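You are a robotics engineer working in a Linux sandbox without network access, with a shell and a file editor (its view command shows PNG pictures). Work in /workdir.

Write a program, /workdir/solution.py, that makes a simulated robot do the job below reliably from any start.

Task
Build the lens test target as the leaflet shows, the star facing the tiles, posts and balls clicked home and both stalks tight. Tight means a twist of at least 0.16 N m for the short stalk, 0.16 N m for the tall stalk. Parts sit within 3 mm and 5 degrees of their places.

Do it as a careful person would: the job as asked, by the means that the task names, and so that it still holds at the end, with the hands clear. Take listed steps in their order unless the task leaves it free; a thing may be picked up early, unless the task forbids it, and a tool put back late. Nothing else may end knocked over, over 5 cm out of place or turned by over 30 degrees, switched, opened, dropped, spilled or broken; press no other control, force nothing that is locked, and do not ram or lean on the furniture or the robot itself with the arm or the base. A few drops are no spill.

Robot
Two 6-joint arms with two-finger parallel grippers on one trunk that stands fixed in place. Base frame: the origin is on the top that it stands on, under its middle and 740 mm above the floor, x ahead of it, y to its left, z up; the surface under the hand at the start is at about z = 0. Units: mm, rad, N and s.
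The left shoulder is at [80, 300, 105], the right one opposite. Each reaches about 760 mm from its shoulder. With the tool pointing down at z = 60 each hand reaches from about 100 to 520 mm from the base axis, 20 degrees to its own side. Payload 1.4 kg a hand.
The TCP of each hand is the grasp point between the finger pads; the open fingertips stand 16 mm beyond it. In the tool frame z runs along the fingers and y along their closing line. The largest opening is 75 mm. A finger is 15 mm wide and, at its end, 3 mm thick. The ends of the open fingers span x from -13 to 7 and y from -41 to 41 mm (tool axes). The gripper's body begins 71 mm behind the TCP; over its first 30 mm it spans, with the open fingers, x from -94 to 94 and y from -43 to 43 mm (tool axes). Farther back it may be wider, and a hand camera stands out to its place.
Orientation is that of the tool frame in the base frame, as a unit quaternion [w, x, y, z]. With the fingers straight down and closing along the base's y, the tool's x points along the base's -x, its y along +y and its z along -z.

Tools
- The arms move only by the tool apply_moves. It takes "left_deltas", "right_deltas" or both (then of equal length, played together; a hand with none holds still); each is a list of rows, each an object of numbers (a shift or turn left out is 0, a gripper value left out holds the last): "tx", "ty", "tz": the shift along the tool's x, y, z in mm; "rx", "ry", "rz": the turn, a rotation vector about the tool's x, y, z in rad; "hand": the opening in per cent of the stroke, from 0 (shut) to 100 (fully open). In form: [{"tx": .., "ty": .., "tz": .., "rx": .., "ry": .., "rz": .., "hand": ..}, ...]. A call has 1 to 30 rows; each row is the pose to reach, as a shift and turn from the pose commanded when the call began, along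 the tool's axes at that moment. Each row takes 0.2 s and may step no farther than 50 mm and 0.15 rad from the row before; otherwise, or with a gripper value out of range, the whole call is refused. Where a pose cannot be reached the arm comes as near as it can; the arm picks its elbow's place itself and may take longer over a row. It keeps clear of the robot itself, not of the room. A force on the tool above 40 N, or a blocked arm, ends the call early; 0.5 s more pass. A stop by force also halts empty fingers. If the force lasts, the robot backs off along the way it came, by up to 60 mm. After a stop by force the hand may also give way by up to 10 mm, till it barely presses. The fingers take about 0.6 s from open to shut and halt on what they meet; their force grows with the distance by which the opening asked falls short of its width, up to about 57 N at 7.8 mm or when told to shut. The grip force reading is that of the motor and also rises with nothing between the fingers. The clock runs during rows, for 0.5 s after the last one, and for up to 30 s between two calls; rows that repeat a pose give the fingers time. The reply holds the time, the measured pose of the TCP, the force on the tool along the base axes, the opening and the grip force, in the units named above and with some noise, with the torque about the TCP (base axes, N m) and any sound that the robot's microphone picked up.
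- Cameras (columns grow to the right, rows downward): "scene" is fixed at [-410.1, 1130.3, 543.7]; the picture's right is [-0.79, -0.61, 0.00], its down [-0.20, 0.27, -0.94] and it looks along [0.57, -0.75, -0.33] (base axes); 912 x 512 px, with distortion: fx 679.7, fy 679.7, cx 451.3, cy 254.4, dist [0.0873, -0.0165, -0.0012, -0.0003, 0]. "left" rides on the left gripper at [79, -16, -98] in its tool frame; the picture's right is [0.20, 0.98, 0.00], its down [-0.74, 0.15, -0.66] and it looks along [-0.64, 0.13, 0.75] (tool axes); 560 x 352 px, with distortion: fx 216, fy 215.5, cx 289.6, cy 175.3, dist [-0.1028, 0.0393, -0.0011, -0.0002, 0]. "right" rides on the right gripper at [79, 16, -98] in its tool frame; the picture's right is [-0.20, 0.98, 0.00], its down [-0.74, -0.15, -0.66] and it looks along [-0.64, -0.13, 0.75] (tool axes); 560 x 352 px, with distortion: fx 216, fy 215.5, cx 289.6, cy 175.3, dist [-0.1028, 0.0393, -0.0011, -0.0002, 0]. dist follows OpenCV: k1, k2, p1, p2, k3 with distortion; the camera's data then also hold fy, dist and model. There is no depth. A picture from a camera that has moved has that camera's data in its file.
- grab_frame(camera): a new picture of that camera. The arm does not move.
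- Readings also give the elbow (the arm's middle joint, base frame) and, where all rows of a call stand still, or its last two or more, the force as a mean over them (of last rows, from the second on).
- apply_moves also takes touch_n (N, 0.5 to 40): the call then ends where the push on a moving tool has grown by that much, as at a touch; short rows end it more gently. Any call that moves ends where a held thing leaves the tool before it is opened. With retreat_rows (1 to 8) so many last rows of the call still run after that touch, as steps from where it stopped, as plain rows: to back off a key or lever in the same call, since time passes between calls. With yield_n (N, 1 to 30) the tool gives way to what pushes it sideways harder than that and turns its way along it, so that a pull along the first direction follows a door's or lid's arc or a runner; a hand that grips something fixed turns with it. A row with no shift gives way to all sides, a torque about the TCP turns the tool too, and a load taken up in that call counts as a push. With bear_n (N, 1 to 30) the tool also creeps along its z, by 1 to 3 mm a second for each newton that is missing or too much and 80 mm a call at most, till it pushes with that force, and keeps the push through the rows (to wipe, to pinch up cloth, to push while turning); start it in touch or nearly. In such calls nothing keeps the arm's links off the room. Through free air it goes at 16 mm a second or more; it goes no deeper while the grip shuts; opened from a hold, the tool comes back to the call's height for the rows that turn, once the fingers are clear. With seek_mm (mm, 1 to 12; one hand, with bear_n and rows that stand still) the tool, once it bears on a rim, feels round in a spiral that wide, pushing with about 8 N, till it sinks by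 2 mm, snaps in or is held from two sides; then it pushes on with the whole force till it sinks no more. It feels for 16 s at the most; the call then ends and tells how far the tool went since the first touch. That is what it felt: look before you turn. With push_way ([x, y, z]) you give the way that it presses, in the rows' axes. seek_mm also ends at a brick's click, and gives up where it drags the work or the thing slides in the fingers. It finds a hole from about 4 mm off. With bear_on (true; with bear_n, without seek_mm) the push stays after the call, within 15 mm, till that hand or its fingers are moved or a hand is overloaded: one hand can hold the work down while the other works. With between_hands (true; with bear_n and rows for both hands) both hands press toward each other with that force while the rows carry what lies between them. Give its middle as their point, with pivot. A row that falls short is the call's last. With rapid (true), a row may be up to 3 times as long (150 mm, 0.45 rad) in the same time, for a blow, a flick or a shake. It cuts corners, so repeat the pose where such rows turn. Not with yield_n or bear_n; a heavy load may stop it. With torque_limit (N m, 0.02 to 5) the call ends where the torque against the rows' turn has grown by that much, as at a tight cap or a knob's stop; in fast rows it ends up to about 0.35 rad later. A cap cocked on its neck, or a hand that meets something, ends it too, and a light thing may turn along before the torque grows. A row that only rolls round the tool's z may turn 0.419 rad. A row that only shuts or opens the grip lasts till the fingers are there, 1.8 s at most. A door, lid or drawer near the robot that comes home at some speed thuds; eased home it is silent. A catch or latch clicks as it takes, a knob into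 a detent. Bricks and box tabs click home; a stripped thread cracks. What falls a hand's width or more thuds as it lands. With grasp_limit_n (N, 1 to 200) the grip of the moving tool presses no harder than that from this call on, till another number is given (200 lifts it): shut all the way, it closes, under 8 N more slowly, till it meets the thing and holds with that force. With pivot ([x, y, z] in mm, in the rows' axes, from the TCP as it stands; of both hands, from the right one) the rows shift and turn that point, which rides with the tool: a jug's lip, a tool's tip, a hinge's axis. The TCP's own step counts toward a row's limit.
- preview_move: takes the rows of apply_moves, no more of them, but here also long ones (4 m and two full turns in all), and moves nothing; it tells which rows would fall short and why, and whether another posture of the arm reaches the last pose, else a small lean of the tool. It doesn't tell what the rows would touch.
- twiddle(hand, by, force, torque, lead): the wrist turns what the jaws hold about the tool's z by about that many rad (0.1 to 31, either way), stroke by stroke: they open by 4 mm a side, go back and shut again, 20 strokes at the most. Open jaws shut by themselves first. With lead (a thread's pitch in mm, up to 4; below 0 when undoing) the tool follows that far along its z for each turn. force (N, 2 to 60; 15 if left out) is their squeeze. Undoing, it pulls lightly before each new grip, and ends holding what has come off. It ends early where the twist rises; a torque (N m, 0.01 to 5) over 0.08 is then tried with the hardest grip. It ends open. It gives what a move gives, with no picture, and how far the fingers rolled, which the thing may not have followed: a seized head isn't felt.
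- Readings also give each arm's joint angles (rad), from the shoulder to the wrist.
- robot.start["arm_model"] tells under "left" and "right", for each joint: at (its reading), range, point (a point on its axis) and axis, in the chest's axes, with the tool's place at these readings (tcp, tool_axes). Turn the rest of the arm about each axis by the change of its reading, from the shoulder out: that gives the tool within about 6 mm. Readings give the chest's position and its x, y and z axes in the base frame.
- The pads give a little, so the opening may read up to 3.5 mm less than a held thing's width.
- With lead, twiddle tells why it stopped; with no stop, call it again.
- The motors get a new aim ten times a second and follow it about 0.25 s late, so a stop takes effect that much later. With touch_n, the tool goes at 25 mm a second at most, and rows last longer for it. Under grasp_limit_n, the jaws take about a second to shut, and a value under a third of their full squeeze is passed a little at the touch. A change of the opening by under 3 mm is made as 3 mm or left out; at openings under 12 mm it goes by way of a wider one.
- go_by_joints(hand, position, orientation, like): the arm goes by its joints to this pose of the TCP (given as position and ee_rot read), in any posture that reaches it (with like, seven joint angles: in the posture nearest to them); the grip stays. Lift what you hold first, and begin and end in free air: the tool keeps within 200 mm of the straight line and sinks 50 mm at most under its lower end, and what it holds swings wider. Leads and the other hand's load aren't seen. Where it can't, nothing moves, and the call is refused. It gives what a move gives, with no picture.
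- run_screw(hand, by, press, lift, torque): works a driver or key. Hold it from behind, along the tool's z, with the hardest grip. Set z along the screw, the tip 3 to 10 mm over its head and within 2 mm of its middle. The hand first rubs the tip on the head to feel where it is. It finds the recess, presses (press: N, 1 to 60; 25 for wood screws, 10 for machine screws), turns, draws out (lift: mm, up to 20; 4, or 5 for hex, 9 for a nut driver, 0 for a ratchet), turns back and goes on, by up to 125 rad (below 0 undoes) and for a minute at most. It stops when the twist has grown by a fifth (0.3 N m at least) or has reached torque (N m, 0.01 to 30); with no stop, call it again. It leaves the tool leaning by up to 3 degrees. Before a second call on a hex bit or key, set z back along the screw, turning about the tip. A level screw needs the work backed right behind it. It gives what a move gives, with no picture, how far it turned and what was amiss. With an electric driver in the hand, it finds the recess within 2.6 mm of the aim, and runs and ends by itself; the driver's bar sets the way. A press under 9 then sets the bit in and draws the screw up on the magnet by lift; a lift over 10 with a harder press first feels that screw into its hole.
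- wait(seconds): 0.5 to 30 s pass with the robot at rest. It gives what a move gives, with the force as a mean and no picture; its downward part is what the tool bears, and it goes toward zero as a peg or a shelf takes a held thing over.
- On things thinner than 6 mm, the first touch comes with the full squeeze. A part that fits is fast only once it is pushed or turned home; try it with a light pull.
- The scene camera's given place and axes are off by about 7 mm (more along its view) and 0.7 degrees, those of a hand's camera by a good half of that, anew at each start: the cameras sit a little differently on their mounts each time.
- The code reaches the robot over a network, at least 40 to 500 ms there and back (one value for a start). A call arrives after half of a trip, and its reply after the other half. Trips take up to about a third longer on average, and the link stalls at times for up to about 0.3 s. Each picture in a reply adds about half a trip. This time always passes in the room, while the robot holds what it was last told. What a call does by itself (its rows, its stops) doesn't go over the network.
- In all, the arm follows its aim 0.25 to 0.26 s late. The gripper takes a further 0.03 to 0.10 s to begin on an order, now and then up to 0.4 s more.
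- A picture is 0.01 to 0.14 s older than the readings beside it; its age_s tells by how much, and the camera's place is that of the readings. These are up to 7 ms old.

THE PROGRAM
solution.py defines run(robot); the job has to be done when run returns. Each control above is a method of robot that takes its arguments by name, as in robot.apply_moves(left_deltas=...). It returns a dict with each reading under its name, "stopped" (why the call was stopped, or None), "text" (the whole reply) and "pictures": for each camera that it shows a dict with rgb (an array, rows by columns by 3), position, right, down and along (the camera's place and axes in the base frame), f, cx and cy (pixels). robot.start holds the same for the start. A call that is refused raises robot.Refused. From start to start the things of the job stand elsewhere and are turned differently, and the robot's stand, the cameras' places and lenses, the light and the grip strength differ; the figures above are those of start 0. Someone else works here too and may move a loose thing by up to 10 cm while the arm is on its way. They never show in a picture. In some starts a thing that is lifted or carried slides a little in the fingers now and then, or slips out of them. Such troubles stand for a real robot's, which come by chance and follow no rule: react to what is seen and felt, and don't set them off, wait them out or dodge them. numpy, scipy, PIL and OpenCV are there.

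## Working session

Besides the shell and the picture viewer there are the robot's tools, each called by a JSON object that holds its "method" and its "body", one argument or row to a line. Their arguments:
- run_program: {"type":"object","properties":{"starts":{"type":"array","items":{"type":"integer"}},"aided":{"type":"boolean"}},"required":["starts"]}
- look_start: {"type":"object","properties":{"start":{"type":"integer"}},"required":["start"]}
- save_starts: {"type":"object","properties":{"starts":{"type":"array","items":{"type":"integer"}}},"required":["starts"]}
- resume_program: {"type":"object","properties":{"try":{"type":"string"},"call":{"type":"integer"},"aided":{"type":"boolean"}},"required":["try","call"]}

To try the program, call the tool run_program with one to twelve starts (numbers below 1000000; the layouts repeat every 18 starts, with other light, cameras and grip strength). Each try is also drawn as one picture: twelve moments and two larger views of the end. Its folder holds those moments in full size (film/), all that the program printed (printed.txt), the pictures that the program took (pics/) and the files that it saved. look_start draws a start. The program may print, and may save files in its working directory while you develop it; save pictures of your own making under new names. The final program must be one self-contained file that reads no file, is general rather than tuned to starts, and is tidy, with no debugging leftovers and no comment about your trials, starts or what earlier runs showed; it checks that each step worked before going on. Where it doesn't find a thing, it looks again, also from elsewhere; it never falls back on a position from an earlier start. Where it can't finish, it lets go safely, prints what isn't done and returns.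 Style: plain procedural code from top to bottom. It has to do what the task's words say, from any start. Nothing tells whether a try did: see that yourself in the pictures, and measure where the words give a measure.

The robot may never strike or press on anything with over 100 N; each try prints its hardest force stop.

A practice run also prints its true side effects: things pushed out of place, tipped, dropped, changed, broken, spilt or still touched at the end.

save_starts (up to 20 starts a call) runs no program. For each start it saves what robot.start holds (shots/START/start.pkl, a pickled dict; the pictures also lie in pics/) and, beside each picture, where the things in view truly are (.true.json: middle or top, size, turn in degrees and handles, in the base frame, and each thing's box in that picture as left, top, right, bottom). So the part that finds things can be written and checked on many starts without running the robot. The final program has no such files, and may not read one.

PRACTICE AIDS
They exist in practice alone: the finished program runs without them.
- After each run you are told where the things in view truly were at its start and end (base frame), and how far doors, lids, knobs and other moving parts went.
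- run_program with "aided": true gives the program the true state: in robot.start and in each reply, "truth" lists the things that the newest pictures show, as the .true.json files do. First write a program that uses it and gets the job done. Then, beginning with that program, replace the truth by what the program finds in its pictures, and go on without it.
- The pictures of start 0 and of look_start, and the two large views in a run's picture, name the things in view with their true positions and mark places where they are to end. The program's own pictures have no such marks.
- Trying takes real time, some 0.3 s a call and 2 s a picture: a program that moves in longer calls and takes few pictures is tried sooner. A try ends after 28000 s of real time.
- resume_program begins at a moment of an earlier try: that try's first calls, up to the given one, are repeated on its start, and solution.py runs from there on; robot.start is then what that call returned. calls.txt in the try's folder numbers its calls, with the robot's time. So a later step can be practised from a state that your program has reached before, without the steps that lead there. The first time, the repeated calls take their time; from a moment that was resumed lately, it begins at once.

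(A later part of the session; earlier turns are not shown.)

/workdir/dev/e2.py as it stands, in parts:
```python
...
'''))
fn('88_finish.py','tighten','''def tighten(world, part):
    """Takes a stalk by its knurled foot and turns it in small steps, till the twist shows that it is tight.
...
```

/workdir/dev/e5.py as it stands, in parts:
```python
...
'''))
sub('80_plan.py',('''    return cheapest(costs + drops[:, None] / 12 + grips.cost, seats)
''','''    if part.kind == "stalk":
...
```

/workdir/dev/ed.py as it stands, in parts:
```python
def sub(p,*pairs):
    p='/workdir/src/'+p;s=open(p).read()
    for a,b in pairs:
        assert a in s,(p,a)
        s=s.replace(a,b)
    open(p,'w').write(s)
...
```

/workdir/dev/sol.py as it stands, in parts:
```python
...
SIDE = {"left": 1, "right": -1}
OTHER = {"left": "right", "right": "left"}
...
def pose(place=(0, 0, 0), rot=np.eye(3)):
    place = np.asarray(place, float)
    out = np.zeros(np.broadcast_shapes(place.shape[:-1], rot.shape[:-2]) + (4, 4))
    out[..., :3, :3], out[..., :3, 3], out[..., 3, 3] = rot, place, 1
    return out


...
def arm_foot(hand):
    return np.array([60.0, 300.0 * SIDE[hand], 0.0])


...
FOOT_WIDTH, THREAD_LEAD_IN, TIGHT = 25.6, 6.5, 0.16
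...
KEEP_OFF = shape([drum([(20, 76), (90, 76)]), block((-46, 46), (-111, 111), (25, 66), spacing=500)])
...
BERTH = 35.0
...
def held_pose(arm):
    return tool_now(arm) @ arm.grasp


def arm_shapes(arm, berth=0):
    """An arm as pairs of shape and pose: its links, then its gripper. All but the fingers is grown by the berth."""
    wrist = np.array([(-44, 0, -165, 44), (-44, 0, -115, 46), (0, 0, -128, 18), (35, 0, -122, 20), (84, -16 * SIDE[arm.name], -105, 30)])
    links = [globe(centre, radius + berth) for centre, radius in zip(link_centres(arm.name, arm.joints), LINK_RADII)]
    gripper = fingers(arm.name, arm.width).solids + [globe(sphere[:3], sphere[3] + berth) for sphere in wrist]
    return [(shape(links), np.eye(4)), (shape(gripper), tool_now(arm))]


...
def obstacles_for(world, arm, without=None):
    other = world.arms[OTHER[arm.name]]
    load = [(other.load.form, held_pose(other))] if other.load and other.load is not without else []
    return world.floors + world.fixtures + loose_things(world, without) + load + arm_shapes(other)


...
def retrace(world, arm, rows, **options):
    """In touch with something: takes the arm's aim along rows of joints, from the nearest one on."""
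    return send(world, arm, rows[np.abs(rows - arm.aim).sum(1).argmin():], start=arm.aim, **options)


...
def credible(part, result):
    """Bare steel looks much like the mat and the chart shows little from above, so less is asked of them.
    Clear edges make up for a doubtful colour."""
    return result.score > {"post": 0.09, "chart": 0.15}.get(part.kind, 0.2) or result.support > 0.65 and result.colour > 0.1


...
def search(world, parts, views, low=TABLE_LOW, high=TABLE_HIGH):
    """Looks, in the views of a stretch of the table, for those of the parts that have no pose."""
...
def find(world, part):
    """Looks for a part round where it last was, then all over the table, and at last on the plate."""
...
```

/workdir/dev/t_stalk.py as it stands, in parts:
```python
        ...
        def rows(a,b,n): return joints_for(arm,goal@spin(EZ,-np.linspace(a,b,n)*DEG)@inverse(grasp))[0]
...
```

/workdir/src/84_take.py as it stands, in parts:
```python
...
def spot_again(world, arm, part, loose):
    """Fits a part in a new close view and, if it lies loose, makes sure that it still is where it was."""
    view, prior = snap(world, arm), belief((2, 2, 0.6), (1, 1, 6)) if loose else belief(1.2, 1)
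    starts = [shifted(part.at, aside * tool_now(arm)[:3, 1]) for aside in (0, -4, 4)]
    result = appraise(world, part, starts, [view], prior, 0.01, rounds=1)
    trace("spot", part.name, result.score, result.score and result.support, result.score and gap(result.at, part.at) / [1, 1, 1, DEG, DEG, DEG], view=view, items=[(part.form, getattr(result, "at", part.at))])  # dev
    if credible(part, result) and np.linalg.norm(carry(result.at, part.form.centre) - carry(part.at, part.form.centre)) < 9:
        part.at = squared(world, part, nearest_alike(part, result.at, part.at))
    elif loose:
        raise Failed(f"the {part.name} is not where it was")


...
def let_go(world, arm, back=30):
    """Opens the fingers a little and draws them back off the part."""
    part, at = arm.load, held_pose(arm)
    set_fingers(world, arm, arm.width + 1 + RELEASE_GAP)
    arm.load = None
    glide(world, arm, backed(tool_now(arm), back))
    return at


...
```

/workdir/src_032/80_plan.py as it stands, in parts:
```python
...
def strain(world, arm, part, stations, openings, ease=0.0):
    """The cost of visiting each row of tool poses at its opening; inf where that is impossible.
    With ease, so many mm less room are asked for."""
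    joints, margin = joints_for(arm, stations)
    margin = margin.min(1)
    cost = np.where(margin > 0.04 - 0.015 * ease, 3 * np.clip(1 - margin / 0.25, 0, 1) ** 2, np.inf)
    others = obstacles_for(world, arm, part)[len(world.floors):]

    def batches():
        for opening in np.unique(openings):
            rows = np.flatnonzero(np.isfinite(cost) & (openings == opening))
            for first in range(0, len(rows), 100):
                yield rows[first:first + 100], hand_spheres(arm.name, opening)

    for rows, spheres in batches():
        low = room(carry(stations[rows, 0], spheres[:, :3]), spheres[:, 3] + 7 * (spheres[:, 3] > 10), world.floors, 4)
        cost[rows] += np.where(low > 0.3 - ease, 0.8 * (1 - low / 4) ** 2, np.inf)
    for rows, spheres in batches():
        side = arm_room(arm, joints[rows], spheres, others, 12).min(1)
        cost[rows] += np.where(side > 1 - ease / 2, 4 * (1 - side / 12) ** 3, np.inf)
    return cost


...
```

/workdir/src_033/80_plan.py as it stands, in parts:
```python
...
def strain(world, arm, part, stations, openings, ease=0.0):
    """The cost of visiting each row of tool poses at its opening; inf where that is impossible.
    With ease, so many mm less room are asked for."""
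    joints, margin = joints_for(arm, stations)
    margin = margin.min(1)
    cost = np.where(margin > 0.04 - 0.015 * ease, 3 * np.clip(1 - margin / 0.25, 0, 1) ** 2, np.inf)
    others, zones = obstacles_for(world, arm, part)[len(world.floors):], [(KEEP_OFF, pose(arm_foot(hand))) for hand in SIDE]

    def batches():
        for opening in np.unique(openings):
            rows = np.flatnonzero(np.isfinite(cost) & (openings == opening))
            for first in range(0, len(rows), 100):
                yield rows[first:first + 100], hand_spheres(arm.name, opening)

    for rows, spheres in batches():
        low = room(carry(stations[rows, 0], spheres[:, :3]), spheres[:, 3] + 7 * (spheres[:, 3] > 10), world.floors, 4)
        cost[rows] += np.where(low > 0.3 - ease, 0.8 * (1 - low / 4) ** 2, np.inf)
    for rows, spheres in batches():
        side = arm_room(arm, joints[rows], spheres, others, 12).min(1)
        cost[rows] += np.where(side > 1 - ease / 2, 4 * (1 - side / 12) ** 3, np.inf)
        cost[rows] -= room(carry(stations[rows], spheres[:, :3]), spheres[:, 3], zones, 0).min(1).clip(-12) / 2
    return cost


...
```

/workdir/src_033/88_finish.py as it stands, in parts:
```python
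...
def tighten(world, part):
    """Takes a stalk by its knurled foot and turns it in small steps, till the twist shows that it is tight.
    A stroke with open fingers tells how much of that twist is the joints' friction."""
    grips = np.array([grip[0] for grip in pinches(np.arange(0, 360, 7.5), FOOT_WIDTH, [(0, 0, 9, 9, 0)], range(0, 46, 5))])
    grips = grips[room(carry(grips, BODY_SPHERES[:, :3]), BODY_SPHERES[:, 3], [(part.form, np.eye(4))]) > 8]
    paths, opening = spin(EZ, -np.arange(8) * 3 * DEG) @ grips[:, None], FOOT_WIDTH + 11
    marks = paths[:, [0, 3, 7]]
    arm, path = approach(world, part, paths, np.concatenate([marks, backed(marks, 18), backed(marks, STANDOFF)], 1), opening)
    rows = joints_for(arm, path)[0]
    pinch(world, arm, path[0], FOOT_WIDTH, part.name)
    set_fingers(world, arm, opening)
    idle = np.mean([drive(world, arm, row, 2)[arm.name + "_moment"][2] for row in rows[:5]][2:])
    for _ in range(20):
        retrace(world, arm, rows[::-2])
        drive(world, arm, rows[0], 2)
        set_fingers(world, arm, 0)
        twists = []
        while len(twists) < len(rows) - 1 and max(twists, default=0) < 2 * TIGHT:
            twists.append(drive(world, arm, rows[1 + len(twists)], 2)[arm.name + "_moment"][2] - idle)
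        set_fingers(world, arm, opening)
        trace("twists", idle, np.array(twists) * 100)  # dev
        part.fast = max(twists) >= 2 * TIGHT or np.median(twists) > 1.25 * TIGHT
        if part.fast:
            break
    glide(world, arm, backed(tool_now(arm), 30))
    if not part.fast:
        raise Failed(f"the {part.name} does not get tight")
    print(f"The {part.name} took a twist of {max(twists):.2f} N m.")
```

```bash
cd /workdir/src; cat 72_* 74_*
```

```text
# ---------------------------------------------------------------- finding the base and calibrating on it

def measure_mount(arm, views):
    """Finds from the fingers' outline how the camera sits on the gripper."""
    views = [Record(**dict(vars(view), at=camera_mount(arm.name), screens=[])) for view in views]
    same = [view for view in views if abs(view.width - views[0].width) < 0.5][:3]
    anchor, prior = np.eye(4), belief(4, 0.4)
    starts = pose(list(itertools.product((-4, 0, 4), (-3, 3), (-4, 0, 4))))
    at = fits(fingers(arm.name, views[0].width), starts, same, (12, 8, 5, 3), prior, anchor).at
    for view in views:
        result = fit_shape(fingers(arm.name, view.width), at, [view], (3, 2), prior, anchor)
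        if result.support > 0.5:
            at, anchor, prior = result.at, result.at, prior + result.info
    arm.mount = inverse(at) @ camera_mount(arm.name)


def level_grid(step, low, high):
    x, y = np.meshgrid(np.arange(low[0], high[0], step), np.arange(low[1], high[1], step), indexing="ij")
    return np.stack([x, y, 0 * x], -1).astype(float)


def tints(view, white=(0, 0), screens=()):
    """A picture as brightness against the table, redness and blueness against the white, and roughness.
    It holds NaN where the robot or the screens hide the table."""
    height, width = view.rgb.shape[:2]
    spots = np.stack(np.meshgrid(np.arange(1.5, width, 4), np.arange(1.5, height, 4)), -1)
    flat = (spots - view.lens[2:]) / view.lens[:2]
    for _ in range(4):
        flat = flat + 0.8 * (spots - pixels(view, flat)) / view.lens[:2]
    rays = np.dstack([flat, np.ones(flat.shape[:2])]).reshape(-1, 3) @ view.at[:3, :3].T
    ground = view.at[:3, 3] + rays * view.at[2, 3] / np.maximum(-rays[:, 2:], 0.1)
    clear = unscreened(view, ground, view.screens + list(screens), 2).reshape(spots.shape[:2])
    table = clear & (np.abs(ground - [280, 0, 0]) < [340, 760, 1]).all(1).reshape(clear.shape)
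    red, green, blue = cv2.split(np.log(cv2.GaussianBlur(view.rgb.astype(np.float32), (0, 0), 0.8) + 3))
    level = np.percentile(green[2::4, 2::4][table if table.any() else ~table], 65)
    rough = cv2.blur(np.abs(green - cv2.blur(green, (5, 5))), (5, 5))
    image = np.dstack([green - level, red - green - white[0], blue - green - white[1], rough]).astype(np.float32)
    image[cv2.resize(clear.astype(np.float32), (width, height)) < 0.9] = np.nan
    return image


def tints_at(view, image, points):
    spots, inside = project(view, points, 1)
    return np.where(inside[..., None], read_at(image, spots), np.nan)


def mean_seen(values, least=0.3):
    """The mean over the first axis of all that is not NaN."""
    return np.nansum(values, 0) / (np.isfinite(values).sum(0) + least)


def swept(field, points, values, yaw, step):
    """For each cell of a level field, the sum of the values times the field at the points round it."""
    cells = np.round(points[:, :2] @ turn(yaw * EZ)[:2, :2].T / step).astype(int)
    half = np.abs(cells).max()
    kernel = np.zeros((2 * half + 1, 2 * half + 1), np.float32)
    np.add.at(kernel, tuple((cells + half).T), values)
    return cv2.filter2D(field.astype(np.float32), -1, kernel, borderType=cv2.BORDER_CONSTANT)


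def plate_likeness(image):
    """The plate is darker and less red than the table and the mat."""
    return np.clip(-2 * (image[..., :1] + image[..., 1:2]), 0, 1)


def guess_base(views):
    """The place of the plate, as far as uncalibrated views tell it."""
    grid = level_grid(6, (60, -660), (660, 660)) + BASE_TOP * EZ
    dark = mean_seen(np.array([plate_likeness(tints_at(view, tints(view), grid))[..., 0] for view in views]))
    patch = level_grid(3, (-135, -185), (136, 186)).reshape(-1, 3)
    inside = (np.abs(patch[:, :2]) < BASE.high[:2]).all(1)
    yaws = np.arange(-40, 41, 4) * DEG
    scores = np.array([swept(dark, patch, np.where(inside, 1 / inside.sum(), -1 / (~inside).sum()), yaw, 6) for yaw in yaws])
    yaw, i, j = np.unravel_index(scores.argmax(), scores.shape)
    return pose(grid[i, j], turn(yaws[yaw] * EZ))


def likely_turns(view, base):
    """The few poses of the base, turned about the camera, whose outline best parts dark from light."""
    edge = BASE.solids[0].edges[::3]
    edge = edge[np.abs(edge[:, 2] + 0.4) < 0.01]
    outward = edge[:, 6:9] * [1, 1, 0] + edge[:, 9:12] * [1, 1, 0]
    steps = itertools.product(np.arange(-0.14, 0.15, 0.02), np.arange(-0.14, 0.15, 0.02), np.arange(-0.2, 0.21, 0.04))
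    poses = view.at @ pose(rot=turn(list(steps))) @ inverse(view.at) @ base
    image = plate_likeness(tints(view))
    inner, outer = (tints_at(view, image, carry(poses, edge[:, :3] + out * outward))[..., 0] for out in (-7, 14))
    return poses[np.argsort(-mean_seen((inner - outer).T, 8))[[0, 4, 12]]]


def sight_base(world, arm, view, wide=False):
    """Fits the base in one view. A good fit joins the arm's sightings."""
    aim_view(arm, view)
    prior, screens = belief(15, 3), loose_things(world)
    if len(seen_edges(view, BASE, world.base, screens)[0]) < (200 if wide else 60):
        return
    if wide:
        result = fits(BASE, likely_turns(view, world.base), [view], (10, 7, 5, 3, 2), prior)
    else:
        starts = view.at @ pose(rot=turn(ring(0.025, 0, count=5))) @ inverse(view.at) @ world.base
        result = fits(BASE, [world.base, *starts], [view], (6, 4, 3, 2), prior, world.base, screens)
    if result.support > 0.45 and result.count >= 60:
        arm.sightings.append(Record(joints=view.joints, play=view.play, base=world.base, seen=inverse(view.at) @ result.at,
                                    noise=np.linalg.inv(result.info + prior)))


def resight(world, views, wide=False):
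    """Calibrates both arms anew on these views."""
    for arm in world.arms.values():
        arm.sightings = []
        for view in views:
            if view.hand == arm.name:
                sight_base(world, arm, view, wide)
        calibrate(arm)
    for view in views:
        aim_view(world.arms[view.hand], view)


def study_base(world, arm):
    """More pictures of the base, each from where the arm's calibration is most in doubt."""
    park(world, world.arms[OTHER[arm.name]])
    joints, cameras = viewpoints(world, arm, world.base[:3, 3], 190, 360)
    joints = joints[(unit(cameras[:, :3, 3] - world.base[:3, 3])[:, 2] > 0.5) & (arm_chain(arm.name, joints)[0][:, 2, 3] > 100)]
    slopes, views = [fault_slopes(arm, row, 0, arm_chain(arm.name, row)[0][:3, 3])[:3] for row in joints], []
    for _ in range(min(6, len(joints))):
        index = np.argmax([np.trace(slope @ arm.doubt @ slope.T) for slope in slopes])
        slopes[index] = 0 * slopes[index]
        with contextlib.suppress(NoWay):
            travel(world, arm, joints[index], 13)
            views.append(snap(world, arm))
            sight_base(world, arm, views[-1])
            calibrate(arm)
    return views


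def calibrate_on_base(world, views):
    """Finds the base, and with it the faults of both arms and the colour of the mat in their cameras."""
    world.base = guess_base(views)
    for wide in (True, True, False):
        resight(world, views, wide)
        drift = np.mean([gap(mounts(arm)[0] @ world.base, world.base) for arm in world.arms.values()], 0)
        world.base[:] = nudge(world.base, -drift * [1, 1, 0, 0, 0, 1])
        for arm in world.arms.values():
            calibrate(arm)
    for view in views:
        aim_view(world.arms[view.hand], view)
    world.mat = world.base
    mat = level_grid(10, MAT.low + 20, MAT.high - 20).reshape(-1, 3) + MAT.high[2] * EZ
    mat = carry(world.mat, mat[np.abs(mat[:, 1]) > BASE.high[1] + 30])
    for arm in world.arms.values():
        arm.white = np.nanmedian(np.vstack([tints_at(view, tints(view), mat) for view in views if view.hand == arm.name]), 0)[1:3]


# ---------------------------------------------------------------- finding the parts

CELL = 3.0
LEVELS = (7, 20, 45, 75, 100)


def floor_at(world, points):
    """The height of the table, the mat or the plate under points."""
    def over(form, at):
        local = carry(inverse(at), points)[..., :2]
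        return ((local > form.low[:2]) & (local < form.high[:2])).all(-1)

    return np.where(over(BASE, world.base), BASE_TOP, MAT_TOP * over(MAT, world.mat))


def known_things(world, without=None):
    """What may hide a part: pairs of shape and pose."""
    return [(BASE, world.base), (HOLDERS, world.mat), (LEAFLET, world.mat)] + loose_things(world, without)


def likeness(tint, colour):
    """From 0 to 1: how like a colour, and how unlike the bare mat and table, the tints are."""
    def near(name):
        mean, spread = np.array(COLOURS[name], np.float32)
        return np.exp(-((((tint - mean) / spread) ** 2).sum(-1) / 5) ** 2)

    return near(colour) * (1 - np.maximum(near("mat"), near("table")))


def tint_map(world, views, low, high, screens):
    """The median tints that the views show, past the screens, at points on some levels over the floor."""
    grid = level_grid(CELL, low, high)
    grid[..., 2] = floor_at(world, grid)
    images, levels = [tints(view, world.arms[view.hand].white, screens) for view in views], []
    for height in LEVELS:
        rows = []
        for strip in np.array_split(grid + height * EZ, 4):
            stack = np.sort([tints_at(view, image, strip) for view, image in zip(views, images)], 0)
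            count = np.isfinite(stack).sum(0, keepdims=True)
            middle = sum(np.take_along_axis(stack, index, 0)[0] for index in ((count - 1) // 2, count // 2)) / 2
            rows.append(np.where(count[0] > 1, middle, 0))
        levels.append(np.concatenate(rows))
    return Record(points=grid, tints=levels)


def resting(form, rest):
    """The tilted shape with its middle over the origin and its lowest point on z = 0."""
    lowest = min(carry(rest, piece.corners)[:, 2].min() - piece.bevel for piece in form.solids)
    return shifted(rest, -np.r_[carry(rest, form.centre)[:2], lowest])


def candidates(chart, part, count=3):
    """The poses in which the part's sections best match the map, for each way that it can lie."""
    form, found = part.form, []
    colours = sorted({piece.colour for piece in form.solids} - {None})
    fields = {colour: [likeness(tint, colour) for tint in chart.tints] for colour in colours}
    patch = level_grid(CELL / 2, [-form.radius - 12] * 2, [form.radius + 12] * 2).reshape(-1, 3)
    for rest in (resting(form, rest) for rest in part.rests):
        local = carry(inverse(rest), np.concatenate([patch + height * EZ for height in LEVELS]))
        away, sections = distances(form, local, 20).reshape(len(LEVELS), -1), []
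        for colour in colours:
            own = distances(shape([piece for piece in form.solids if piece.colour == colour]), local, 20).reshape(away.shape)
            inside, around = own < 1, (away > 6) & (own < 14)
            values = (inside / (inside.sum() + 1) - 0.6 * around / (around.sum() + 1)) / len(colours)
            sections += [(field, patch[row != 0], row[row != 0]) for field, row in zip(fields[colour], values) if row.any()]
        yaws = np.arange(0, 2 * np.pi, 7 / form.radius) if tilt(rest) > 0.1 or not form.round_z else [0]
        best, best_yaw = np.zeros((2,) + chart.points.shape[:2])
        for yaw in yaws:
            score = sum(swept(*section, yaw, CELL) for section in sections)
            best, best_yaw = np.maximum(score, best), np.where(score > best, yaw, best_yaw)
        for _ in range(count):
            cell = np.unravel_index(best.argmax(), best.shape)
            found.append((best[cell], pose(chart.points[cell], turn(best_yaw[cell] * EZ)) @ rest))
            best[np.linalg.norm(chart.points - chart.points[cell], axis=-1) < 20] = 0
    top = max(score for score, _ in found)
    return [at for score, at in found if score > max(0.08, 0.5 * top)]


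def read_print(view, at, screens):
    """The pose of the chart, slid and turned in its plane, in which its print best matches a view."""
    face, step = at @ FACE, 1.25
    grid = level_grid(step, (-130, -110), (130, 110))
    spots, seen = project(view, carry(face, grid))
    seen &= unscreened(view, carry(face, grid.reshape(-1, 3)), view.screens + screens).reshape(seen.shape)
    light = np.log(read_at(view.rgb, spots).mean(2) + 10)
    field = np.clip(light - cv2.blur(light, (9, 9)), -0.4, 0.4) * seen
    patch = level_grid(step / 2, (-70, -47), (70, 47))
    ink = np.zeros(patch.shape[:2], np.float32)
    cv2.fillPoly(ink, [np.round((corners[:, 1::-1] + (47, 70)) * 32 / step).astype(np.int32) for corners in INK], 1, shift=4)
    values, yaws = (cv2.blur(ink, (18, 18)) - ink).ravel(), np.arange(-36, 37, 1.5) * DEG
    scores = np.array([swept(field, patch.reshape(-1, 3), values, yaw, step) for yaw in yaws])
    best, row, column = np.unravel_index(scores.argmax(), scores.shape)
    return face @ pose(grid[row, column], turn(yaws[best] * EZ)) @ inverse(FACE)


def fit_print(views, at, screens):
    """Fits the chart, near this pose, in the views that face its print; None if there is no such view."""
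    views = [view for view in views if len(seen_edges(view, CHART, at, screens)[0]) > 280]
    starts = [read_print(view, at, screens) for view in views]
    return fits(CHART, starts, views, (4, 3, 2, 2), belief(3, 2), None, screens) if views else None


def glitters(form, at, views, screens):
    """Whether the brightness on a ball departs from smooth shading, as on a mirror; None if too little of it shows."""
    flat = np.vstack([ring(radius, 0, count=3 * radius) for radius in range(2, 15, 2)])
    cap, centre = flat + np.sqrt(19 ** 2 - (flat ** 2).sum(1, keepdims=True)) * EZ, carry(at, BALL_MIDDLE * EZ)
    misses = []
    for view in views:
        points = centre + cap @ swing(EZ, view.at[:3, 3] - centre).T
        spots, seen = project(view, points)
        seen &= unscreened(view, points, view.screens + screens + [(shape(form.solids[1:]), at)], 2)
        if seen.mean() > 0.5:
            light, terms = np.log(read_at(view.rgb, spots[seen]) + 3).mean(1), np.c_[cap, np.ones(len(cap))][seen]
            misses.append(np.median(np.abs(light - terms @ np.linalg.lstsq(terms, light, rcond=None)[0])))
    return bool(np.median(misses) > 0.065) if misses else None


def colour_match(form, at, views, screens):
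    """From 0 to 1: how well the views show the colours of the shape's solids, and show them nowhere round it."""
    matches, spills = [], [0.0]
    painted = [piece for piece in form.solids if piece.colour]
    if painted[0].ball and glitters(form, at, views, screens) is (painted[0].colour != "mirror"):
        return 0.0
    for piece in painted:
        middle = piece.corners.mean(0)
        inner = middle + 6 * np.vstack([np.eye(3), -np.eye(3)]) if piece.ball else middle + 0.6 * (piece.corners - middle)
        others = [(shape([other]), at) for other in painted if other.colour != piece.colour]
        points, values = carry(at, inner), []
        for view in views:
            values.extend(likeness(tints_at(view, view.tint, points[unscreened(view, points, screens + others)]), piece.colour))
        matches.append((np.nansum(values) + 0.5) / (np.isfinite(values).sum() + 1))
    for view in views:
        points, ways, _, contour = seen_edges(view, form, at, screens)
        points, ways = carry(at, points[contour]), ways[contour] @ at[:3, :3].T
        beyond = points + np.cross(ways, view.at[:3, 3] - points) * 3.5 / view.lens[0]
        tint = tints_at(view, view.tint, beyond[unscreened(view, beyond, screens + [(form, at)], 0)])
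        spills.extend(np.max([likeness(tint, piece.colour) for piece in painted], 0))
    return np.mean(matches) * (1 - np.nanmean(spills)) ** 2


def best_views(world, views, form, at, screens, count):
    """The views that show a shape largest."""
    sizes = [len(seen_edges(view, form, at, screens)[0]) / np.linalg.norm(view.at[:3, 3] - carry(at, form.centre)) ** 2
             for view in views]
    chosen = [views[index] for index in np.argsort(sizes)[::-1][:count] if sizes[index] > 0.2 * max(sizes)]
    for view in chosen:
        if not hasattr(view, "tint"):
            view.tint = tints(view, world.arms[view.hand].white)
    return chosen


def rivals(world, part, at):
    """The poses that are easily mistaken for this one."""
    form, middle = part.form, carry(at, part.form.centre)
    if part.kind not in ("tile", "ball"):
        length = at[:3, np.argmax(form.high - form.low)]
        turned = [at @ spin(EZ, angle * DEG) for angle in (45, 90, 135)] if part.kind == "post" else []
        return turned + [shifted(at, length * slide) for slide in (-15, -7, 7, 15) if abs(length[2]) < 0.7]
    spot = pose([*middle[:2], floor_at(world, middle)])
    yaws = (0, 30, 60, 90, 120, 150) if part.kind == "tile" else range(0, 360, 40)
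    return [spot @ spin(EZ, yaw * DEG) @ resting(form, rest) for rest in part.rests
            for yaw in (yaws if tilt(rest) > 0.1 else yaws[:1 if form.round_z else 3])]


def appraise(world, part, starts, views, prior=belief((6, 6, 4), (5, 5, 15)), slack=1.2, rounds=3):
    """Fits a part from several first poses, then from the rivals of the best.
    Gives the result whose edges and colours agree best, with that score."""
    screens, best = known_things(world, part), Record(score=0.0, support=0.0)
    for _ in range(rounds):
        before = best.score
        for at in starts:
            near = best_views(world, views, part.form, at, screens, 5)
            result = fit_shape(part.form, at, near, (7, 5, 3, 2), prior, None, screens, slack)
            if result.support > best.score and room(carry(result.at, part.form.centre)[None], np.zeros(1), screens) > 0:
                result.colour = colour_match(part.form, result.at, near, screens)
                result.score = result.support * (0.2 + 0.8 * result.colour) * result.count / (result.count + 20)
                best = result if result.score > best.score else best
        if best.score < before + 0.03 or best.score > 0.7:
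            return best
        starts = rivals(world, part, best.at)
    return best
```

```bash
cd /workdir/dev; cat tr.sh; for d in 032_start36 032_start39 032_start40 032_start46 033_start41 033_start42 033_start43 033_start55 033_start56 033_start57; do echo $d; W=120 ./tr.sh $d 0 9999 | grep twists | awk '{printf "%s\n",$0}' | tail -12; done
```

```text
#!/bin/bash
# usage: tr.sh run [from] [to]
sed -e 's/\(left\|right\) joints allow a turn about the tool.s z of: \[[^]]*\]|\?//g' -e "s/, 'push_way': \[[^]]*\]//" -e 's/apply_moves //' -e 's/the force on the tool changed by as much as was asked.*/TOUCH/' -e 's/-0\.0/0/g;s/ 0\.0/ 0/g' /workdir/runs/$1*/trace.txt | grep -v '^[0-9]* found' | awk -v a=${2:-0} -v b=${3:-99999} '$1>=a && $1<=b' | cut -c1-${W:-200}
032_start36
508 twists 02 [21.0 32.0]
650 twists 05 [19.3 25.3 22.3 61.3]
032_start39
542 twists 04 [24.3 27.3 28.3 29.3 35.3]
693 twists 05 [16.7 22.7 21.7 19.7 30.7 21.7 39.7]
032_start40
623 twists 05 [23.3 26.3 26.3 27.3 39.3]
772 twists 02 [19.3 25.3 29.3 19.3 37.3]
032_start46
584 twists 04 [27.0 29.0 32.0]
740 twists 04 [24.3 19.3 21.3 34.3]
033_start41
607 twists 04 [26.0 29.0 30.0 29.0 39.0]
763 twists 07 [19.3 27.3 25.3 25.3 30.3 51.3]
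033_start42
583 twists 04 [26.7 23.7 24.7 25.7 32.7]
731 twists 05 [20.0 28.0 18.0 28.0 13.0 19.0 19.0]
736 twists 05 [56.0]
033_start43
490 twists 00 [20.0 27.0 34.0]
626 twists 02 [22.7 22.7 34.7]
033_start55
599 twists 04 [17.7 20.7 24.7 31.7 32.7]
748 twists 03 [22.0 40.0]
033_start56
584 twists 03 [12.7 11.7 23.7 27.7 31.7 30.7 32.7]
712 twists 03 [14.7 20.7 28.7 25.7 29.7 28.7 41.7]
033_start57
524 twists 04 [20.0 26.0 29.0 29.0 39.0]
681 twists 06 [26.3 24.3 26.3 22.3 19.3 19.3 10.3]
```

```bash
cd /workdir/runs/033_start57; ls | head -20; cat printed.txt | head -30; cd /workdir/dev; W=200 ./tr.sh 033_start57 655 690
```

```text
calls.pkl
calls.txt
film
film.png
pics
printed.txt
replies.txt
solution.py
trace.txt
v
w
While working on the red tile: the red tile is not where it was.
The short stalk took a twist of 0.39 N m.
The tall stalk took a twist of 0.26 N m.
While working on the grey ball: the grey ball is not where it was.
While working on the grey ball: the grey ball is not where it was.
While working on the grey ball: the grey ball is not where it was.
The lens test target is built.
655    > {'torque_limit': 0.18} F [4.0 0.5 1.9] w 11.70 stopped in row 4 (left hand): the torque grew by the amount asked; the commanded pose is now the measured one
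655 stroke 4.47 09 stopped in row 4 (left hand): the torque grew by the amount asked; the commanded pose is now the measured one [0.2 1.1 -0.9] [4.0 0.5 1.9]
658 base 0.67 411 [0.8 -0.3 0.7 -0.1 -0.2 -0.1] <v134>
658 seated tall stalk 0.63 126 free 0.63 <v135>
658 miss tall stalk [-0.4 0.9 -1.5 -0.2 -0.2 0]
658 approach left 0.64 [0.0 -0.3 -0.9]
660 base 0.68 390 [0.6 -0.1 0.4 0.1 -0.1 -0.2] <v136>
661   settle [1.6 -0.5 -1.5] [0.2 0.3 -0.2]
662   settle [-0.1 0.3 0.4] [-0.1 0.1 0]
663    > {'touch_n': 12} F [-0.1 1.3 2.4] w 36.70 
663   settle [-0.6 0.6 -1.1] [-0.1 -0.1 0]
681 twists 06 [26.3 24.3 26.3 22.3 19.3 19.3 10.3]
682 == saved mirror ball
682 PLAN mirror ball right 0.57 direct [-3.7 0.1 28.2] [0.8 0 -0.6]
685 spot mirror ball 0.31 0.85 [0.6 -0.6 0 0 0.2 0.8] <v137>
686   settle [-1.2 0.1 0.5] [0.0 0 0.4]
687    > {'touch_n': 12} F [-1.0 -1.3 1.0] w 53.60 
687   settle [1.7 0.3 0.2] [-0.1 -0.5 0]
688   settle [1.0 -0.5 0.1] [-0.2 -0.1 -0.1]
```

```bash
cd /workdir/runs/033_start57; sed -n '1,3p' calls.txt | cut -c1-200; python3 - <<'E'
import re
t=open('replies.txt').read()
print(len(t))
i=t.find('\n670')
print(t[:600])
E
cd /workdir/dev; cat c0.py; W=200 ./tr.sh 033_start57 625 656 | cut -c1-150 | grep stroke | sed 's/stopped in row.*measured one/STOP/'
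```

```text
1 1.6 s apply_moves
2 3.5 s apply_moves
3 6.6 s apply_moves
524624
#1 apply_moves {} (0.5s real)
clock: 1.6
left_position: [182.3, 499.8, 221.2]
left_ee_rot: [0.126, -0.005, 0.98, 0.155]
left_force: [0.2, 0.3, 1.0]
left_moment: [-0.02, 0.03, 0.02]
left_width: 75.0
left_grip_force: 0.1
left_joint angles: [-0.873, -0.34, 0.0, 1.745, 1.333, 1.58, -0.864]
left_elbow: [15.9, 247.9, 353.8]
right_position: [399.5, -297.7, 130.7]
right_ee_rot: [0.003, -0.003, 1.0, 0.002]
right_force: [0.2, 0.0, 0.2]
right_moment: [0.0, -0.02, -0.01]
right_width: 75.0
right_grip_force: 0.0
right_joint angles: [0.005, 0.433, 0.0, 1.271, 1.429, 1.567, -0.003]
right_elbow: [190.8, -298.9
import pickle,sys,glob,__main__
import sol
from sol import *
np.set_printoptions(precision=1,suppress=True,linewidth=170)
def calls(run):
    f=open(glob.glob(f'/workdir/runs/{run}*/calls.pkl')[0],'rb');out=[]
    try:
        while 1: out.append(pickle.load(f))
    except EOFError: return out
def world_at(run,n):
    fs=sorted(glob.glob(f'/workdir/runs/{run}*/w/*.pkl'),key=lambda f:int(f.split('/')[-1][:-4]))
    f=[f for f in fs if int(f.split('/')[-1][:-4])<=n][-1]
    return _renew(pickle.load(open(f,"rb"))[0])
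_t=open("/workdir/dev/t_common.py").read();exec(_t[_t.index("def _renew"):_t.index("def _load")])
627 stroke 3.11 0.10 None [0.7 1.6 1.2] [-8.2 0.4 -0.5]
631 stroke 3.31 09 None [0.9 1.5 0.8] [-7.9 0.1 -0.2]
635 stroke 3.50 09 None [0.2 1.9 0.9] [-10.2 -0.1 -0.2]
639 stroke 3.69 06 None [0.5 1.8 1.2] [-6.5 -0.4 0.5]
643 stroke 3.89 06 None [1.1 1.9 0.1] [-5.8 0.5 -0.6]
647 stroke 4.08 0.23 None [1.1 1.3 0.6] [-6.9 0.8 0.7]
651 stroke 4.28 -0.14 STOP [-0.3 2.2 0.4] [4.
655 stroke 4.47 09 STOP [0.2 1.1 -0.9] [4.0 0
```

```bash
cd /workdir/runs/033_start57; python3 - <<'E'
import re
t=open('replies.txt').read()
blocks=re.split(r'\n(?=#\d+ )',t)
def show(a,b,hand):
  for bl in blocks:
    n=int(bl[1:].split()[0])
    if a<=n<=b:
        g=lambda k:(re.search(hand+'_'+k+r': (.*)',bl) or [0,''])[1]
        print(n,bl.split('\n')[0][5:45].ljust(40),g('position'),'F',g('force'),'M',g('moment'),g('width'),g('grip_force'),g('joint angles')[-24:], 'SOUND' if 'sound' in bl else '')
show(644,682,'left')
E
```

```text
644 apply_moves {} (0.9s real)               [387.5, 243.1, 87.4] F [0.1, 0.1, 1.4] M [-0.03, 0.01, 0.0] 20.7 0.0 53, 1.239, 1.566, 0.803] 
645 apply_moves {} (1.3s real)               [390.1, 244.2, 88.0] F [5.4, -0.3, 0.7] M [-0.06, 0.03, -0.03] 20.7 0.1 66, 1.206, 1.566, 1.977] 
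646 apply_moves {} (0.9s real)               [387.5, 243.7, 87.9] F [-6.5, -0.1, -0.7] M [-0.03, -0.39, 0.02] 11.7 53.4 68, 1.213, 1.562, 1.974] 
647 apply_moves {'torque_limit': 0.18} (5.1s [387.4, 242.6, 88.1] F [-6.9, 0.8, 0.7] M [-0.01, -0.08, 0.23] 11.7 53.4 555, 1.239, 1.56, 0.812] 
648 apply_moves {} (0.9s real)               [387.3, 242.7, 87.9] F [0.0, -0.2, 0.5] M [0.01, 0.01, 0.03] 20.7 0.0 555, 1.239, 1.56, 0.815] 
649 apply_moves {} (1.2s real)               [389.2, 245.1, 87.6] F [3.7, 0.8, 1.0] M [0.02, 0.02, -0.06] 20.7 0.0 68, 1.206, 1.566, 1.974] 
650 apply_moves {} (1.1s real)               [386.7, 244.2, 87.8] F [4.3, 0.9, -0.2] M [-0.07, 0.02, -0.06] 11.7 52.8 75, 1.208, 1.566, 1.977] 
651 apply_moves {'torque_limit': 0.18} (1.4s [387.2, 244.8, 87.6] F [4.8, -0.2, 1.5] M [0.08, -0.07, -0.14] 11.7 53.5 52, 1.213, 1.573, 1.859] 
652 apply_moves {} (0.9s real)               [387.1, 244.8, 87.5] F [-1.6, -0.9, 0.4] M [-0.02, -0.01, 0.02] 20.7 0.2 52, 1.213, 1.573, 1.857] 
653 apply_moves {} (0.4s real)               [387.4, 243.8, 86.4] F [3.9, 0.1, 1.1] M [0.0, 0.01, -0.01] 20.7 0.0 78, 1.201, 1.564, 1.983] 
654 apply_moves {} (0.9s real)               [387.1, 243.4, 86.4] F [-4.1, 0.0, 0.6] M [-0.06, -0.22, -0.03] 11.7 52.8 78, 1.204, 1.564, 1.988] 
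655 apply_moves {'torque_limit': 0.18} (1.6s [387.5, 244.1, 86.3] F [4.0, 0.5, 1.9] M [0.04, 0.02, -0.09] 11.7 52.4 58, 1.201, 1.566, 1.836] 
656 apply_moves {} (0.6s real)               [387.5, 244.0, 86.3] F [2.8, -0.2, 0.1] M [0.0, 0.01, -0.08] 19.7 0.0 58, 1.201, 1.566, 1.838] 
657 apply_moves {} (0.5s real)               [386.3, 243.0, 115.1] F [-0.4, 0.5, -3.2] M [0.02, -0.01, -0.05] 19.7 0.1 58, 1.314, 1.566, 1.845] 
658 grab_frame {'camera': 'left'} (0.4s real  F  M     
659 apply_moves {} (1.5s real)               [386.7, 258.3, 85.4] F [4.1, 0.9, 0.9] M [-0.03, -0.01, -0.08] 36.7 0.2 48, 1.103, 1.206, 1.534] 
660 grab_frame {'camera': 'left'} (0.4s real  F  M     
661 apply_moves {} (0.4s real)               [385.4, 253.4, 71.3] F [0.2, 1.2, 2.3] M [-0.03, 0.04, -0.04] 36.7 0.1 902, 1.037, 1.204, 1.55] 
662 apply_moves {} (0.4s real)               [387.1, 252.6, 69.4] F [-5.2, -1.2, -0.1] M [-0.07, -0.02, -0.03] 36.7 0.0 892, 1.038, 1.21, 1.552] 
663 apply_moves {'touch_n': 12} (0.5s real)  [388.6, 244.3, 48.2] F [-0.1, 1.3, 2.4] M [-0.05, 0.0, -0.02] 36.7 0.1 1.95, 0.946, 1.21, 1.58] 
664 apply_moves {} (0.7s real)               [387.9, 245.0, 47.5] F [-1.5, 0.5, 1.3] M [0.11, -0.18, 0.02] 24.0 53.0 .948, 0.949, 1.21, 1.58] 
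665 apply_moves {} (0.8s real)               [387.9, 244.9, 46.9] F [-2.7, -0.2, 0.3] M [0.02, 0.01, 0.02] 37.1 0.0 48, 0.949, 1.208, 1.578] 
666 apply_moves {} (0.5s real)               [387.8, 245.8, 46.7] F [3.2, 0.1, 3.3] M [0.11, 0.0, -0.01] 37.1 0.0 951, 0.946, 1.206, 1.58] 
667 apply_moves {} (0.7s real)               [389.4, 246.2, 47.0] F [-5.0, -1.4, -0.2] M [0.02, -0.03, 0.06] 37.1 0.1 92, 0.967, 1.211, 1.534] 
668 apply_moves {} (0.6s real)               [390.4, 245.3, 47.3] F [-3.3, -0.3, -0.2] M [0.0, -0.02, 0.05] 37.1 0.0 88, 1.002, 1.211, 1.478] 
669 apply_moves {} (0.6s real)               [389.4, 246.1, 47.2] F [-5.0, -0.7, -0.8] M [0.01, -0.02, 0.08] 37.1 0.1 59, 1.021, 1.211, 1.428] 
670 apply_moves {} (0.7s real)               [389.6, 245.0, 47.1] F [-4.7, -0.3, 0.4] M [-0.02, -0.04, 0.04] 37.1 0.0 33, 1.042, 1.211, 1.377] 
671 apply_moves {} (0.6s real)               [388.2, 244.7, 46.8] F [3.0, 0.2, 0.5] M [-0.04, 0.02, -0.06] 37.1 0.0 1.92, 0.97, 1.21, 1.525] 
672 apply_moves {} (0.6s real)               [388.4, 245.4, 47.2] F [5.8, 1.3, 0.7] M [-0.06, 0.01, -0.07] 37.1 0.0 44, 0.951, 1.204, 1.573] 
673 apply_moves {} (0.9s real)               [388.3, 245.9, 47.0] F [1.3, -1.1, 0.2] M [0.06, -0.03, -0.03] 24.0 52.5 44, 0.951, 1.206, 1.576] 
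674 apply_moves {} (1.0s real)               [388.3, 245.5, 47.0] F [-6.7, -2.4, 0.8] M [0.01, -0.47, 0.32] 24.0 52.8 916, 0.979, 1.21, 1.534] 
675 apply_moves {} (1.1s real)               [388.2, 244.6, 46.8] F [-7.0, -1.8, -0.4] M [0.07, -0.27, 0.3] 24.0 53.4  1.89, 1.0, 1.21, 1.487] 
676 apply_moves {} (1.0s real)               [388.2, 244.3, 46.8] F [-8.3, -2.3, 0.9] M [-0.09, -0.53, 0.32] 24.1 52.8 59, 1.028, 1.211, 1.433] 
677 apply_moves {} (1.2s real)               [388.0, 244.1, 47.4] F [-8.4, -2.0, -1.1] M [-0.18, -0.53, 0.28] 24.1 52.8 29, 1.054, 1.215, 1.388] 
678 apply_moves {} (1.0s real)               [388.0, 244.8, 47.1] F [-3.7, -1.0, 0.7] M [-0.05, -0.02, 0.25] 24.1 53.0 06, 1.073, 1.216, 1.346] 
679 apply_moves {} (1.0s real)               [388.1, 244.6, 46.9] F [-5.6, -0.4, -0.1] M [-0.05, -0.1, 0.25] 24.0 53.1 .773, 1.1, 1.222, 1.288] 
680 apply_moves {} (1.0s real)               [388.0, 244.9, 47.2] F [-3.2, 1.3, 0.2] M [-0.07, -0.17, 0.16] 24.0 52.6 737, 1.131, 1.23, 1.229] 
681 apply_moves {} (0.7s real)               [387.0, 244.7, 47.3] F [0.2, 1.3, 1.9] M [0.05, 0.02, 0.0] 36.9 0.1 37, 1.133, 1.232, 1.225] 
682 apply_moves {} (0.6s real)               [392.0, 254.3, 73.8] F [-1.3, -0.5, -2.0] M [0.02, -0.04, 0.03] 36.9 0.1 41, 1.241, 1.232, 1.197] 
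```

```bash
cd /workdir/runs; grep -l -i "crack" */replies.txt | head; echo ---; grep -h -i "sound\|heard" 03[0-3]*/replies.txt | sed 's/[0-9.]\+/N/g' | sort | uniq -c | sort -rn | head; echo; grep -h "took a twist" 0[23]*/printed.txt | awk '{print $(NF-2)}' | sort -n | tr '\n' ' '
```

```text
---
     63 heard: snap

0.26 0.32 0.32 0.32 0.32 0.32 0.32 0.33 0.33 0.33 0.33 0.33 0.34 0.34 0.34 0.34 0.34 0.35 0.35 0.35 0.35 0.35 0.35 0.36 0.37 0.37 0.38 0.38 0.38 0.39 0.39 0.39 0.40 0.40 0.41 0.42 0.48 0.49 0.49 0.51 0.56 0.61 
```

```bash
cd /workdir/dev; cat ed.py; cat p2.py; cat build.py
```

```text
def sub(p,*pairs):
    p='/workdir/src/'+p;s=open(p).read()
    for a,b in pairs:
        assert a in s,(p,a)
        s=s.replace(a,b)
    open(p,'w').write(s)
def fn(p,name,new):
    """replace a top-level function"""
    import re
    p='/workdir/src/'+p;s=open(p).read()
    m=re.search(r'^def %s\(.*?(?=^\S|\Z)'%name,s[0:],re.S|re.M) 
    i=s.index('def %s('%name) if s.startswith('def %s('%name) else s.index('\ndef %s('%name)+1
    m=re.search(r'\n\n\n(?=\S)',s[i:]);j=i+m.start()+1 if m else len(s)
    s=s[:i]+(new.strip('\n')+'\n' if new.strip() else '')+(s[j:] if new.strip() else s[j:].lstrip('\n'))
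    open(p,'w').write(s)
# planning only: goes through all parts with a kinematic arm
from p0 import *
import sol
from c0 import _renew
def follow(world,arm,curve,opening=None,pace=0):
    arm.joints=arm.aim=curve[-1]
    if opening: arm.width=opening
sol.follow=follow
def put(arm,tool): arm.joints=arm.aim=joints_for(arm,tool)[0]
for n in map(int,sys.argv[1:]):
    w=prep(n);_renew(w);out=[];t=time.time()
    for a in w.arms.values(): a.width=13;a.load=None
    for p in w.parts:
        if p.at is None: p.at=w.base@p.seat;continue
        if p.kind=='tile': p.at=w.base@p.seat;continue
        stage='plan'
        try:
            pl=plan_for(w,p)
            if pl.spot is not None: p.at=pl.spot;pl=plan_for(w,p)
            arm=pl.arm;stage='park';park(w,w.arms[OTHER[arm.name]]);stage='go'
            travel(w,arm,joints_for(arm,backed(p.at@pl.grip,pl.standoff))[0],pl.opening)
            put(arm,shifted(p.at@pl.grip,LIFT*EZ));arm.load,arm.grasp,arm.width,p.at=p,pl.grasp,pl.width,None
            if pl.passing:
                stage='meet';carry_to(w,arm,pl.passing.at);tk=w.arms[OTHER[arm.name]];g=p.grips.at[pl.passing.second];wd=p.grips.width[pl.passing.second]
                p.at=pl.passing.at;stage='taker';travel(w,tk,joints_for(tk,backed(p.at@g,standoff(p,g)))[0],wd+WIDE_GAP)
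                put(tk,p.at@g);tk.load,tk.grasp,tk.width,p.at=p,inverse(g),wd,None
                put(arm,backed(tool_now(arm),standoff(p,inverse(arm.grasp))));arm.load=None;arm.width+=8
                stage='giver';travel(w,arm,mirrored(arm.name,PARKED));arm=tk
            (c,),(seat,)=seat_costs(at_rest(w),arm,p,holding(arm));s=''
            if p.kind=='stalk':
                turns=roll_range(at_rest(w),arm,seat);seat=seat@spin(EZ,turns[0]);s='r%d'%(np.ptp(turns)/DEG)
            entry=(w.base@p.seat)[2,3]+ENTRY[p.kind]-seat[2,3]
            stage='carry';carry_to(w,arm,shifted(seat,(entry+HOVER)*EZ));stage='wit'
            W=call_witness(w,arm)
            if W: s+=' w%d'%np.linalg.norm((tool_now(W[0])@W[0].mount)[:3,3]-held_pose(arm)[:3,3])
            else: s+=' NOWIT'
            put(arm,seat@inverse(arm.grasp))
            if W and p.kind=='stalk': stage='witpark';travel(w,W[0],mirrored(W[0].name,PARKED))
            put(arm,backed(tool_now(arm),30));arm.load=None;arm.width+=8;p.at=nearest_alike(p,w.base@p.seat,seat)
            if W and p.kind!='stalk': stage='witpark';travel(w,W[0],mirrored(W[0].name,PARKED))
            out.append(p.name[:2]+p.kind[:1]+':'+arm.name[0].upper()+'>'*bool(pl.passing)+s)
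        except Failed as e:
            out.append('%s FAIL %s'%(p.name,stage))
            for a in w.arms.values(): a.load=None;a.joints=mirrored(a.name,PARKED)
        p.at=w.base@p.seat
    print(n,'%ds'%(time.time()-t),w.base[:2,3].round(),', '.join(out),flush=True)
import glob,sys,os,re
src=''.join(open(f).read().rstrip('\n')+'\n' if i==0 else '\n\n'+open(f).read().strip('\n')+'\n' for i,f in enumerate(sorted(glob.glob('/workdir/src/[0-9]*.py'))))
open('/workdir/dev/sol.py','w').write(src+'\n\ndef trace(*a,**k): pass\n')
if sys.argv[1:]==['final']:
    out=''.join(l for l in src.splitlines(True) if not l.rstrip().endswith('# dev'))
    open('/workdir/solution.py','w').write(out)
elif len(sys.argv)>1:
    open('/workdir/solution.py','w').write(src+''.join('\n\n'+open('/workdir/dev/'+t).read() for t in sys.argv[1:]))
```

```bash
cd /workdir/dev; export OMP_NUM_THREADS=1; python3 - <<'E'
from ed import *
sub('88_finish.py',
 ("    for _ in range(20):\n        retrace(world, arm, rows[::-2])","    for stroke in range(20):\n        retrace(world, arm, rows[::-2])"),
 ("part.fast = max(twists) >= 2 * TIGHT or np.median(twists) > 1.25 * TIGHT","part.fast = max(twists) >= 2 * TIGHT or stroke > 1 and np.median(twists) > 1.25 * TIGHT"))
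sub('84_take.py',
 ('''    """Fits a part in a new close view and, if it lies loose, makes sure that it still is where it was."""''',
  '''    """Fits a part in a new close view and, if it lies loose, makes sure that it still is where it was.
    Of a part that has been found a second time, clear edges are enough."""'''),
 ("    if credible(part, result) and np.linalg.norm(","    clear = credible(part, result) or len(part.shunned) > 1 and result.support > 0.6\n    if clear and np.linalg.norm("),
 ('''    """Opens the fingers a little and draws them back off the part."""
    part, at = arm.load, held_pose(arm)''','''    """Opens the fingers a little and draws them back off the part. Gives the pose in which it was left."""
    at = held_pose(arm)'''))
sub('80_plan.py',
 ("    others, zones = obstacles_for(world, arm, part)[len(world.floors):], [(KEEP_OFF, pose(arm_foot(hand))) for hand in SIDE]\n",
  "    others = obstacles_for(world, arm, part)[len(world.floors):]\n    zones = [(KEEP_OFF, pose(arm_foot(hand))) for hand in SIDE] + arm_shapes(world.arms[OTHER[arm.name]], BERTH)\n"))
E
python3 build.py; cat p0.py | head -30; (python3 p2.py 0 1 2 3 4 5 6 7 8 > /tmp/p2a.txt 2>&1 &  python3 p2.py 9 10 11 12 13 14 15 16 17 > /tmp/p2b.txt 2>&1; wait); cat /tmp/p2a.txt /tmp/p2b.txt
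```

```text
from d2 import *
_t=open('/workdir/dev/t_common.py').read();exec(_t[_t.index('def _renew'):_t.index('def _load')])
def pit(g): return round(np.arccos(-g[2,2].clip(-1,1))/DEG)
def prep(n):
    w,V=det(n)
    for p in w.parts: p.placed=False
    _renew(w)
    for a in w.arms.values(): a.joints=mirrored(a.name,PARKED)
    for p in w.parts:
        if p.name in HOLDER_PLACES: p.at=pose(np.r_[p.at[:2,3],MAT_TOP],w.base[:3,:3])
        elif p.at is not None: p.at=settled(w,p,p.at)
    return w
if __name__=='__main__':
  for n in map(int,sys.argv[1:]):
    w=prep(n);out=[];t=time.time()
    for p in w.parts:
        if p.at is None: continue
        try:
            t1=time.time();pl=plan_for(w,p);t1=time.time()-t1
            (pl.cost>2 or pl.spot is not None) and out.append('%s:%s%.1f/%d%s%s'%(p.name[:2]+p.kind[:1],pl.arm.name[0].upper(),pl.cost,pit(inverse(pl.grasp)),'*' if pl.spot is not None else '>%d[%d,%d]'%(pit(p.grips.at[pl.passing.second]),standoff(p,inverse(pl.grasp)),standoff(p,p.grips.at[pl.passing.second])) if pl.passing else '','(%ds)'%t1 if t1>6 else ''))
        except Failed as e: out.append(p.name+' FAIL')
        p.at=w.base@p.seat
    print(n,'%ds'%(time.time()-t),w.base[:2,3].round(),' '.join(out),flush=True)
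0 30s [373. 130.] rip:R w331, lep:L w286, stc:R w238, rar:L w335, rar:R w323, shs:L>r175 w218, tas:L>r69 w222, mib:R w195, grb:R w277
1 31s [371. -15.] rip:R w339, lep:R w359, stc:L> w271, rar:R w306, rar:R w340, shs:Lr175 w266, tas:L>r75 w219, mib:R w200, grb:L w302
2 30s [ 386. -265.] rip:R w321, lep:R w238, stc:L> w320, rar:L> w195, rar:R w346, shs:Rr175 w243, tas:Rr85 w299, grb:R w227
3 24s [375. 135.] rip:R w391, lep:L w342, stc:R w197, rar:L w353, rar:R w313, shs:Lr175 w266, tas:L>r69 w249, mib:R w234, grb:L w214
4 35s [371. -24.] rip:R w258, lep:R w284, stc:L> w284, rar:R w357, rar:R w305, shs:Lr175 w242, tas:Lr75 w243, mib:R w247, grb:R w268
5 29s [374.  28.] rip:R w242, lep:R w264, stc:L> w258, rar:R w303, rar:R w230, shs:Lr175 w242, tas:L>r64 w225, mib:R w220, grb:R w207
6 46s [369.  34.] rip:R w241, lep:R w291, stc:L> w278, rar:L w252, rar:R w315, shs:L>r175 w229, tas:Lr64 w216, mib:R w187, grb:R w194
7 26s [332.  78.] rip:R w205, lep:L w214, stc:R w294, rar:L w246, rar:R w342, shs:L>r175 w269, tas:L>r79 w245, mib:L w251, grb:L w204
8 29s [336. -22.] rip:R w337, lep:R w293, stc:L> w229, rar:R w279, rar:R w381, shs:Lr175 w255, tas:L>r79 w264, mib:R w203, grb:R w199
9 32s [380.  31.] rip:R w241, lep:R w282, stc:L> w238, rar:L> w306, rar:R w301, shs:Lr175 w257, tas:Lr64 w239, mib:R w209, grb:R w207
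10 70s [383. -75.] rip:R w322, lep:R w231, stc:L> w240, rar:R> w303, rar:L> w227, shs:L>r175 w245, tas:Lr79 w282, mib:R w216, grb:R w217
11 42s [377. 131.] rip:R w260, lep:L w371, stc:R w251, rar:R> w217, rar:R w291, shs:L>r175 w238, tas:Lr64 w233, mib:L w345, grb:R w193
12 38s [377.  30.] rip:R w287, lep:R w353, stc:L> w212, rar:L w264, rar:R w336, shs:L>r175 w239, tas:L>r64 w242, mib:R w274, grb:L w202
13 33s [370.  18.] rip:R w293, lep:R w289, stc:L> w301, rar:R w307, rar:R w343, shs:L>r175 w274, tas:Lr64 w237, mib:R w202, grb:R w192
14 39s [384.  32.] rip:R w263, lep:R w272, stc:L> w328, rar:L w351, rar:R w374, shs:Lr175 w231, tas:L>r64 w215, mib:R w216, grb:L w390
15 33s [376.  87.] rip:R w255, lep:L w240, stc:L> w266, rar:L w258, rar:R w360, shs:Lr175 w234, tas:Lr64 w240, mib:L w278, grb:R w263
16 49s [379. -68.] rip:R w275, lep:R w252, stc:L> w234, rar:L> w301, rar:R w343, shs:L>r175 w235, tas:L>r74 w253, mib:R w330, grb:R w194
17 29s [377.  80.] rip:R w309, lep:L w216, stc:L> w222, rar:L w320, rar:R w390, shs:L>r175 w240, tas:Lr59 w271, mib:R w189, grb:L w257
```

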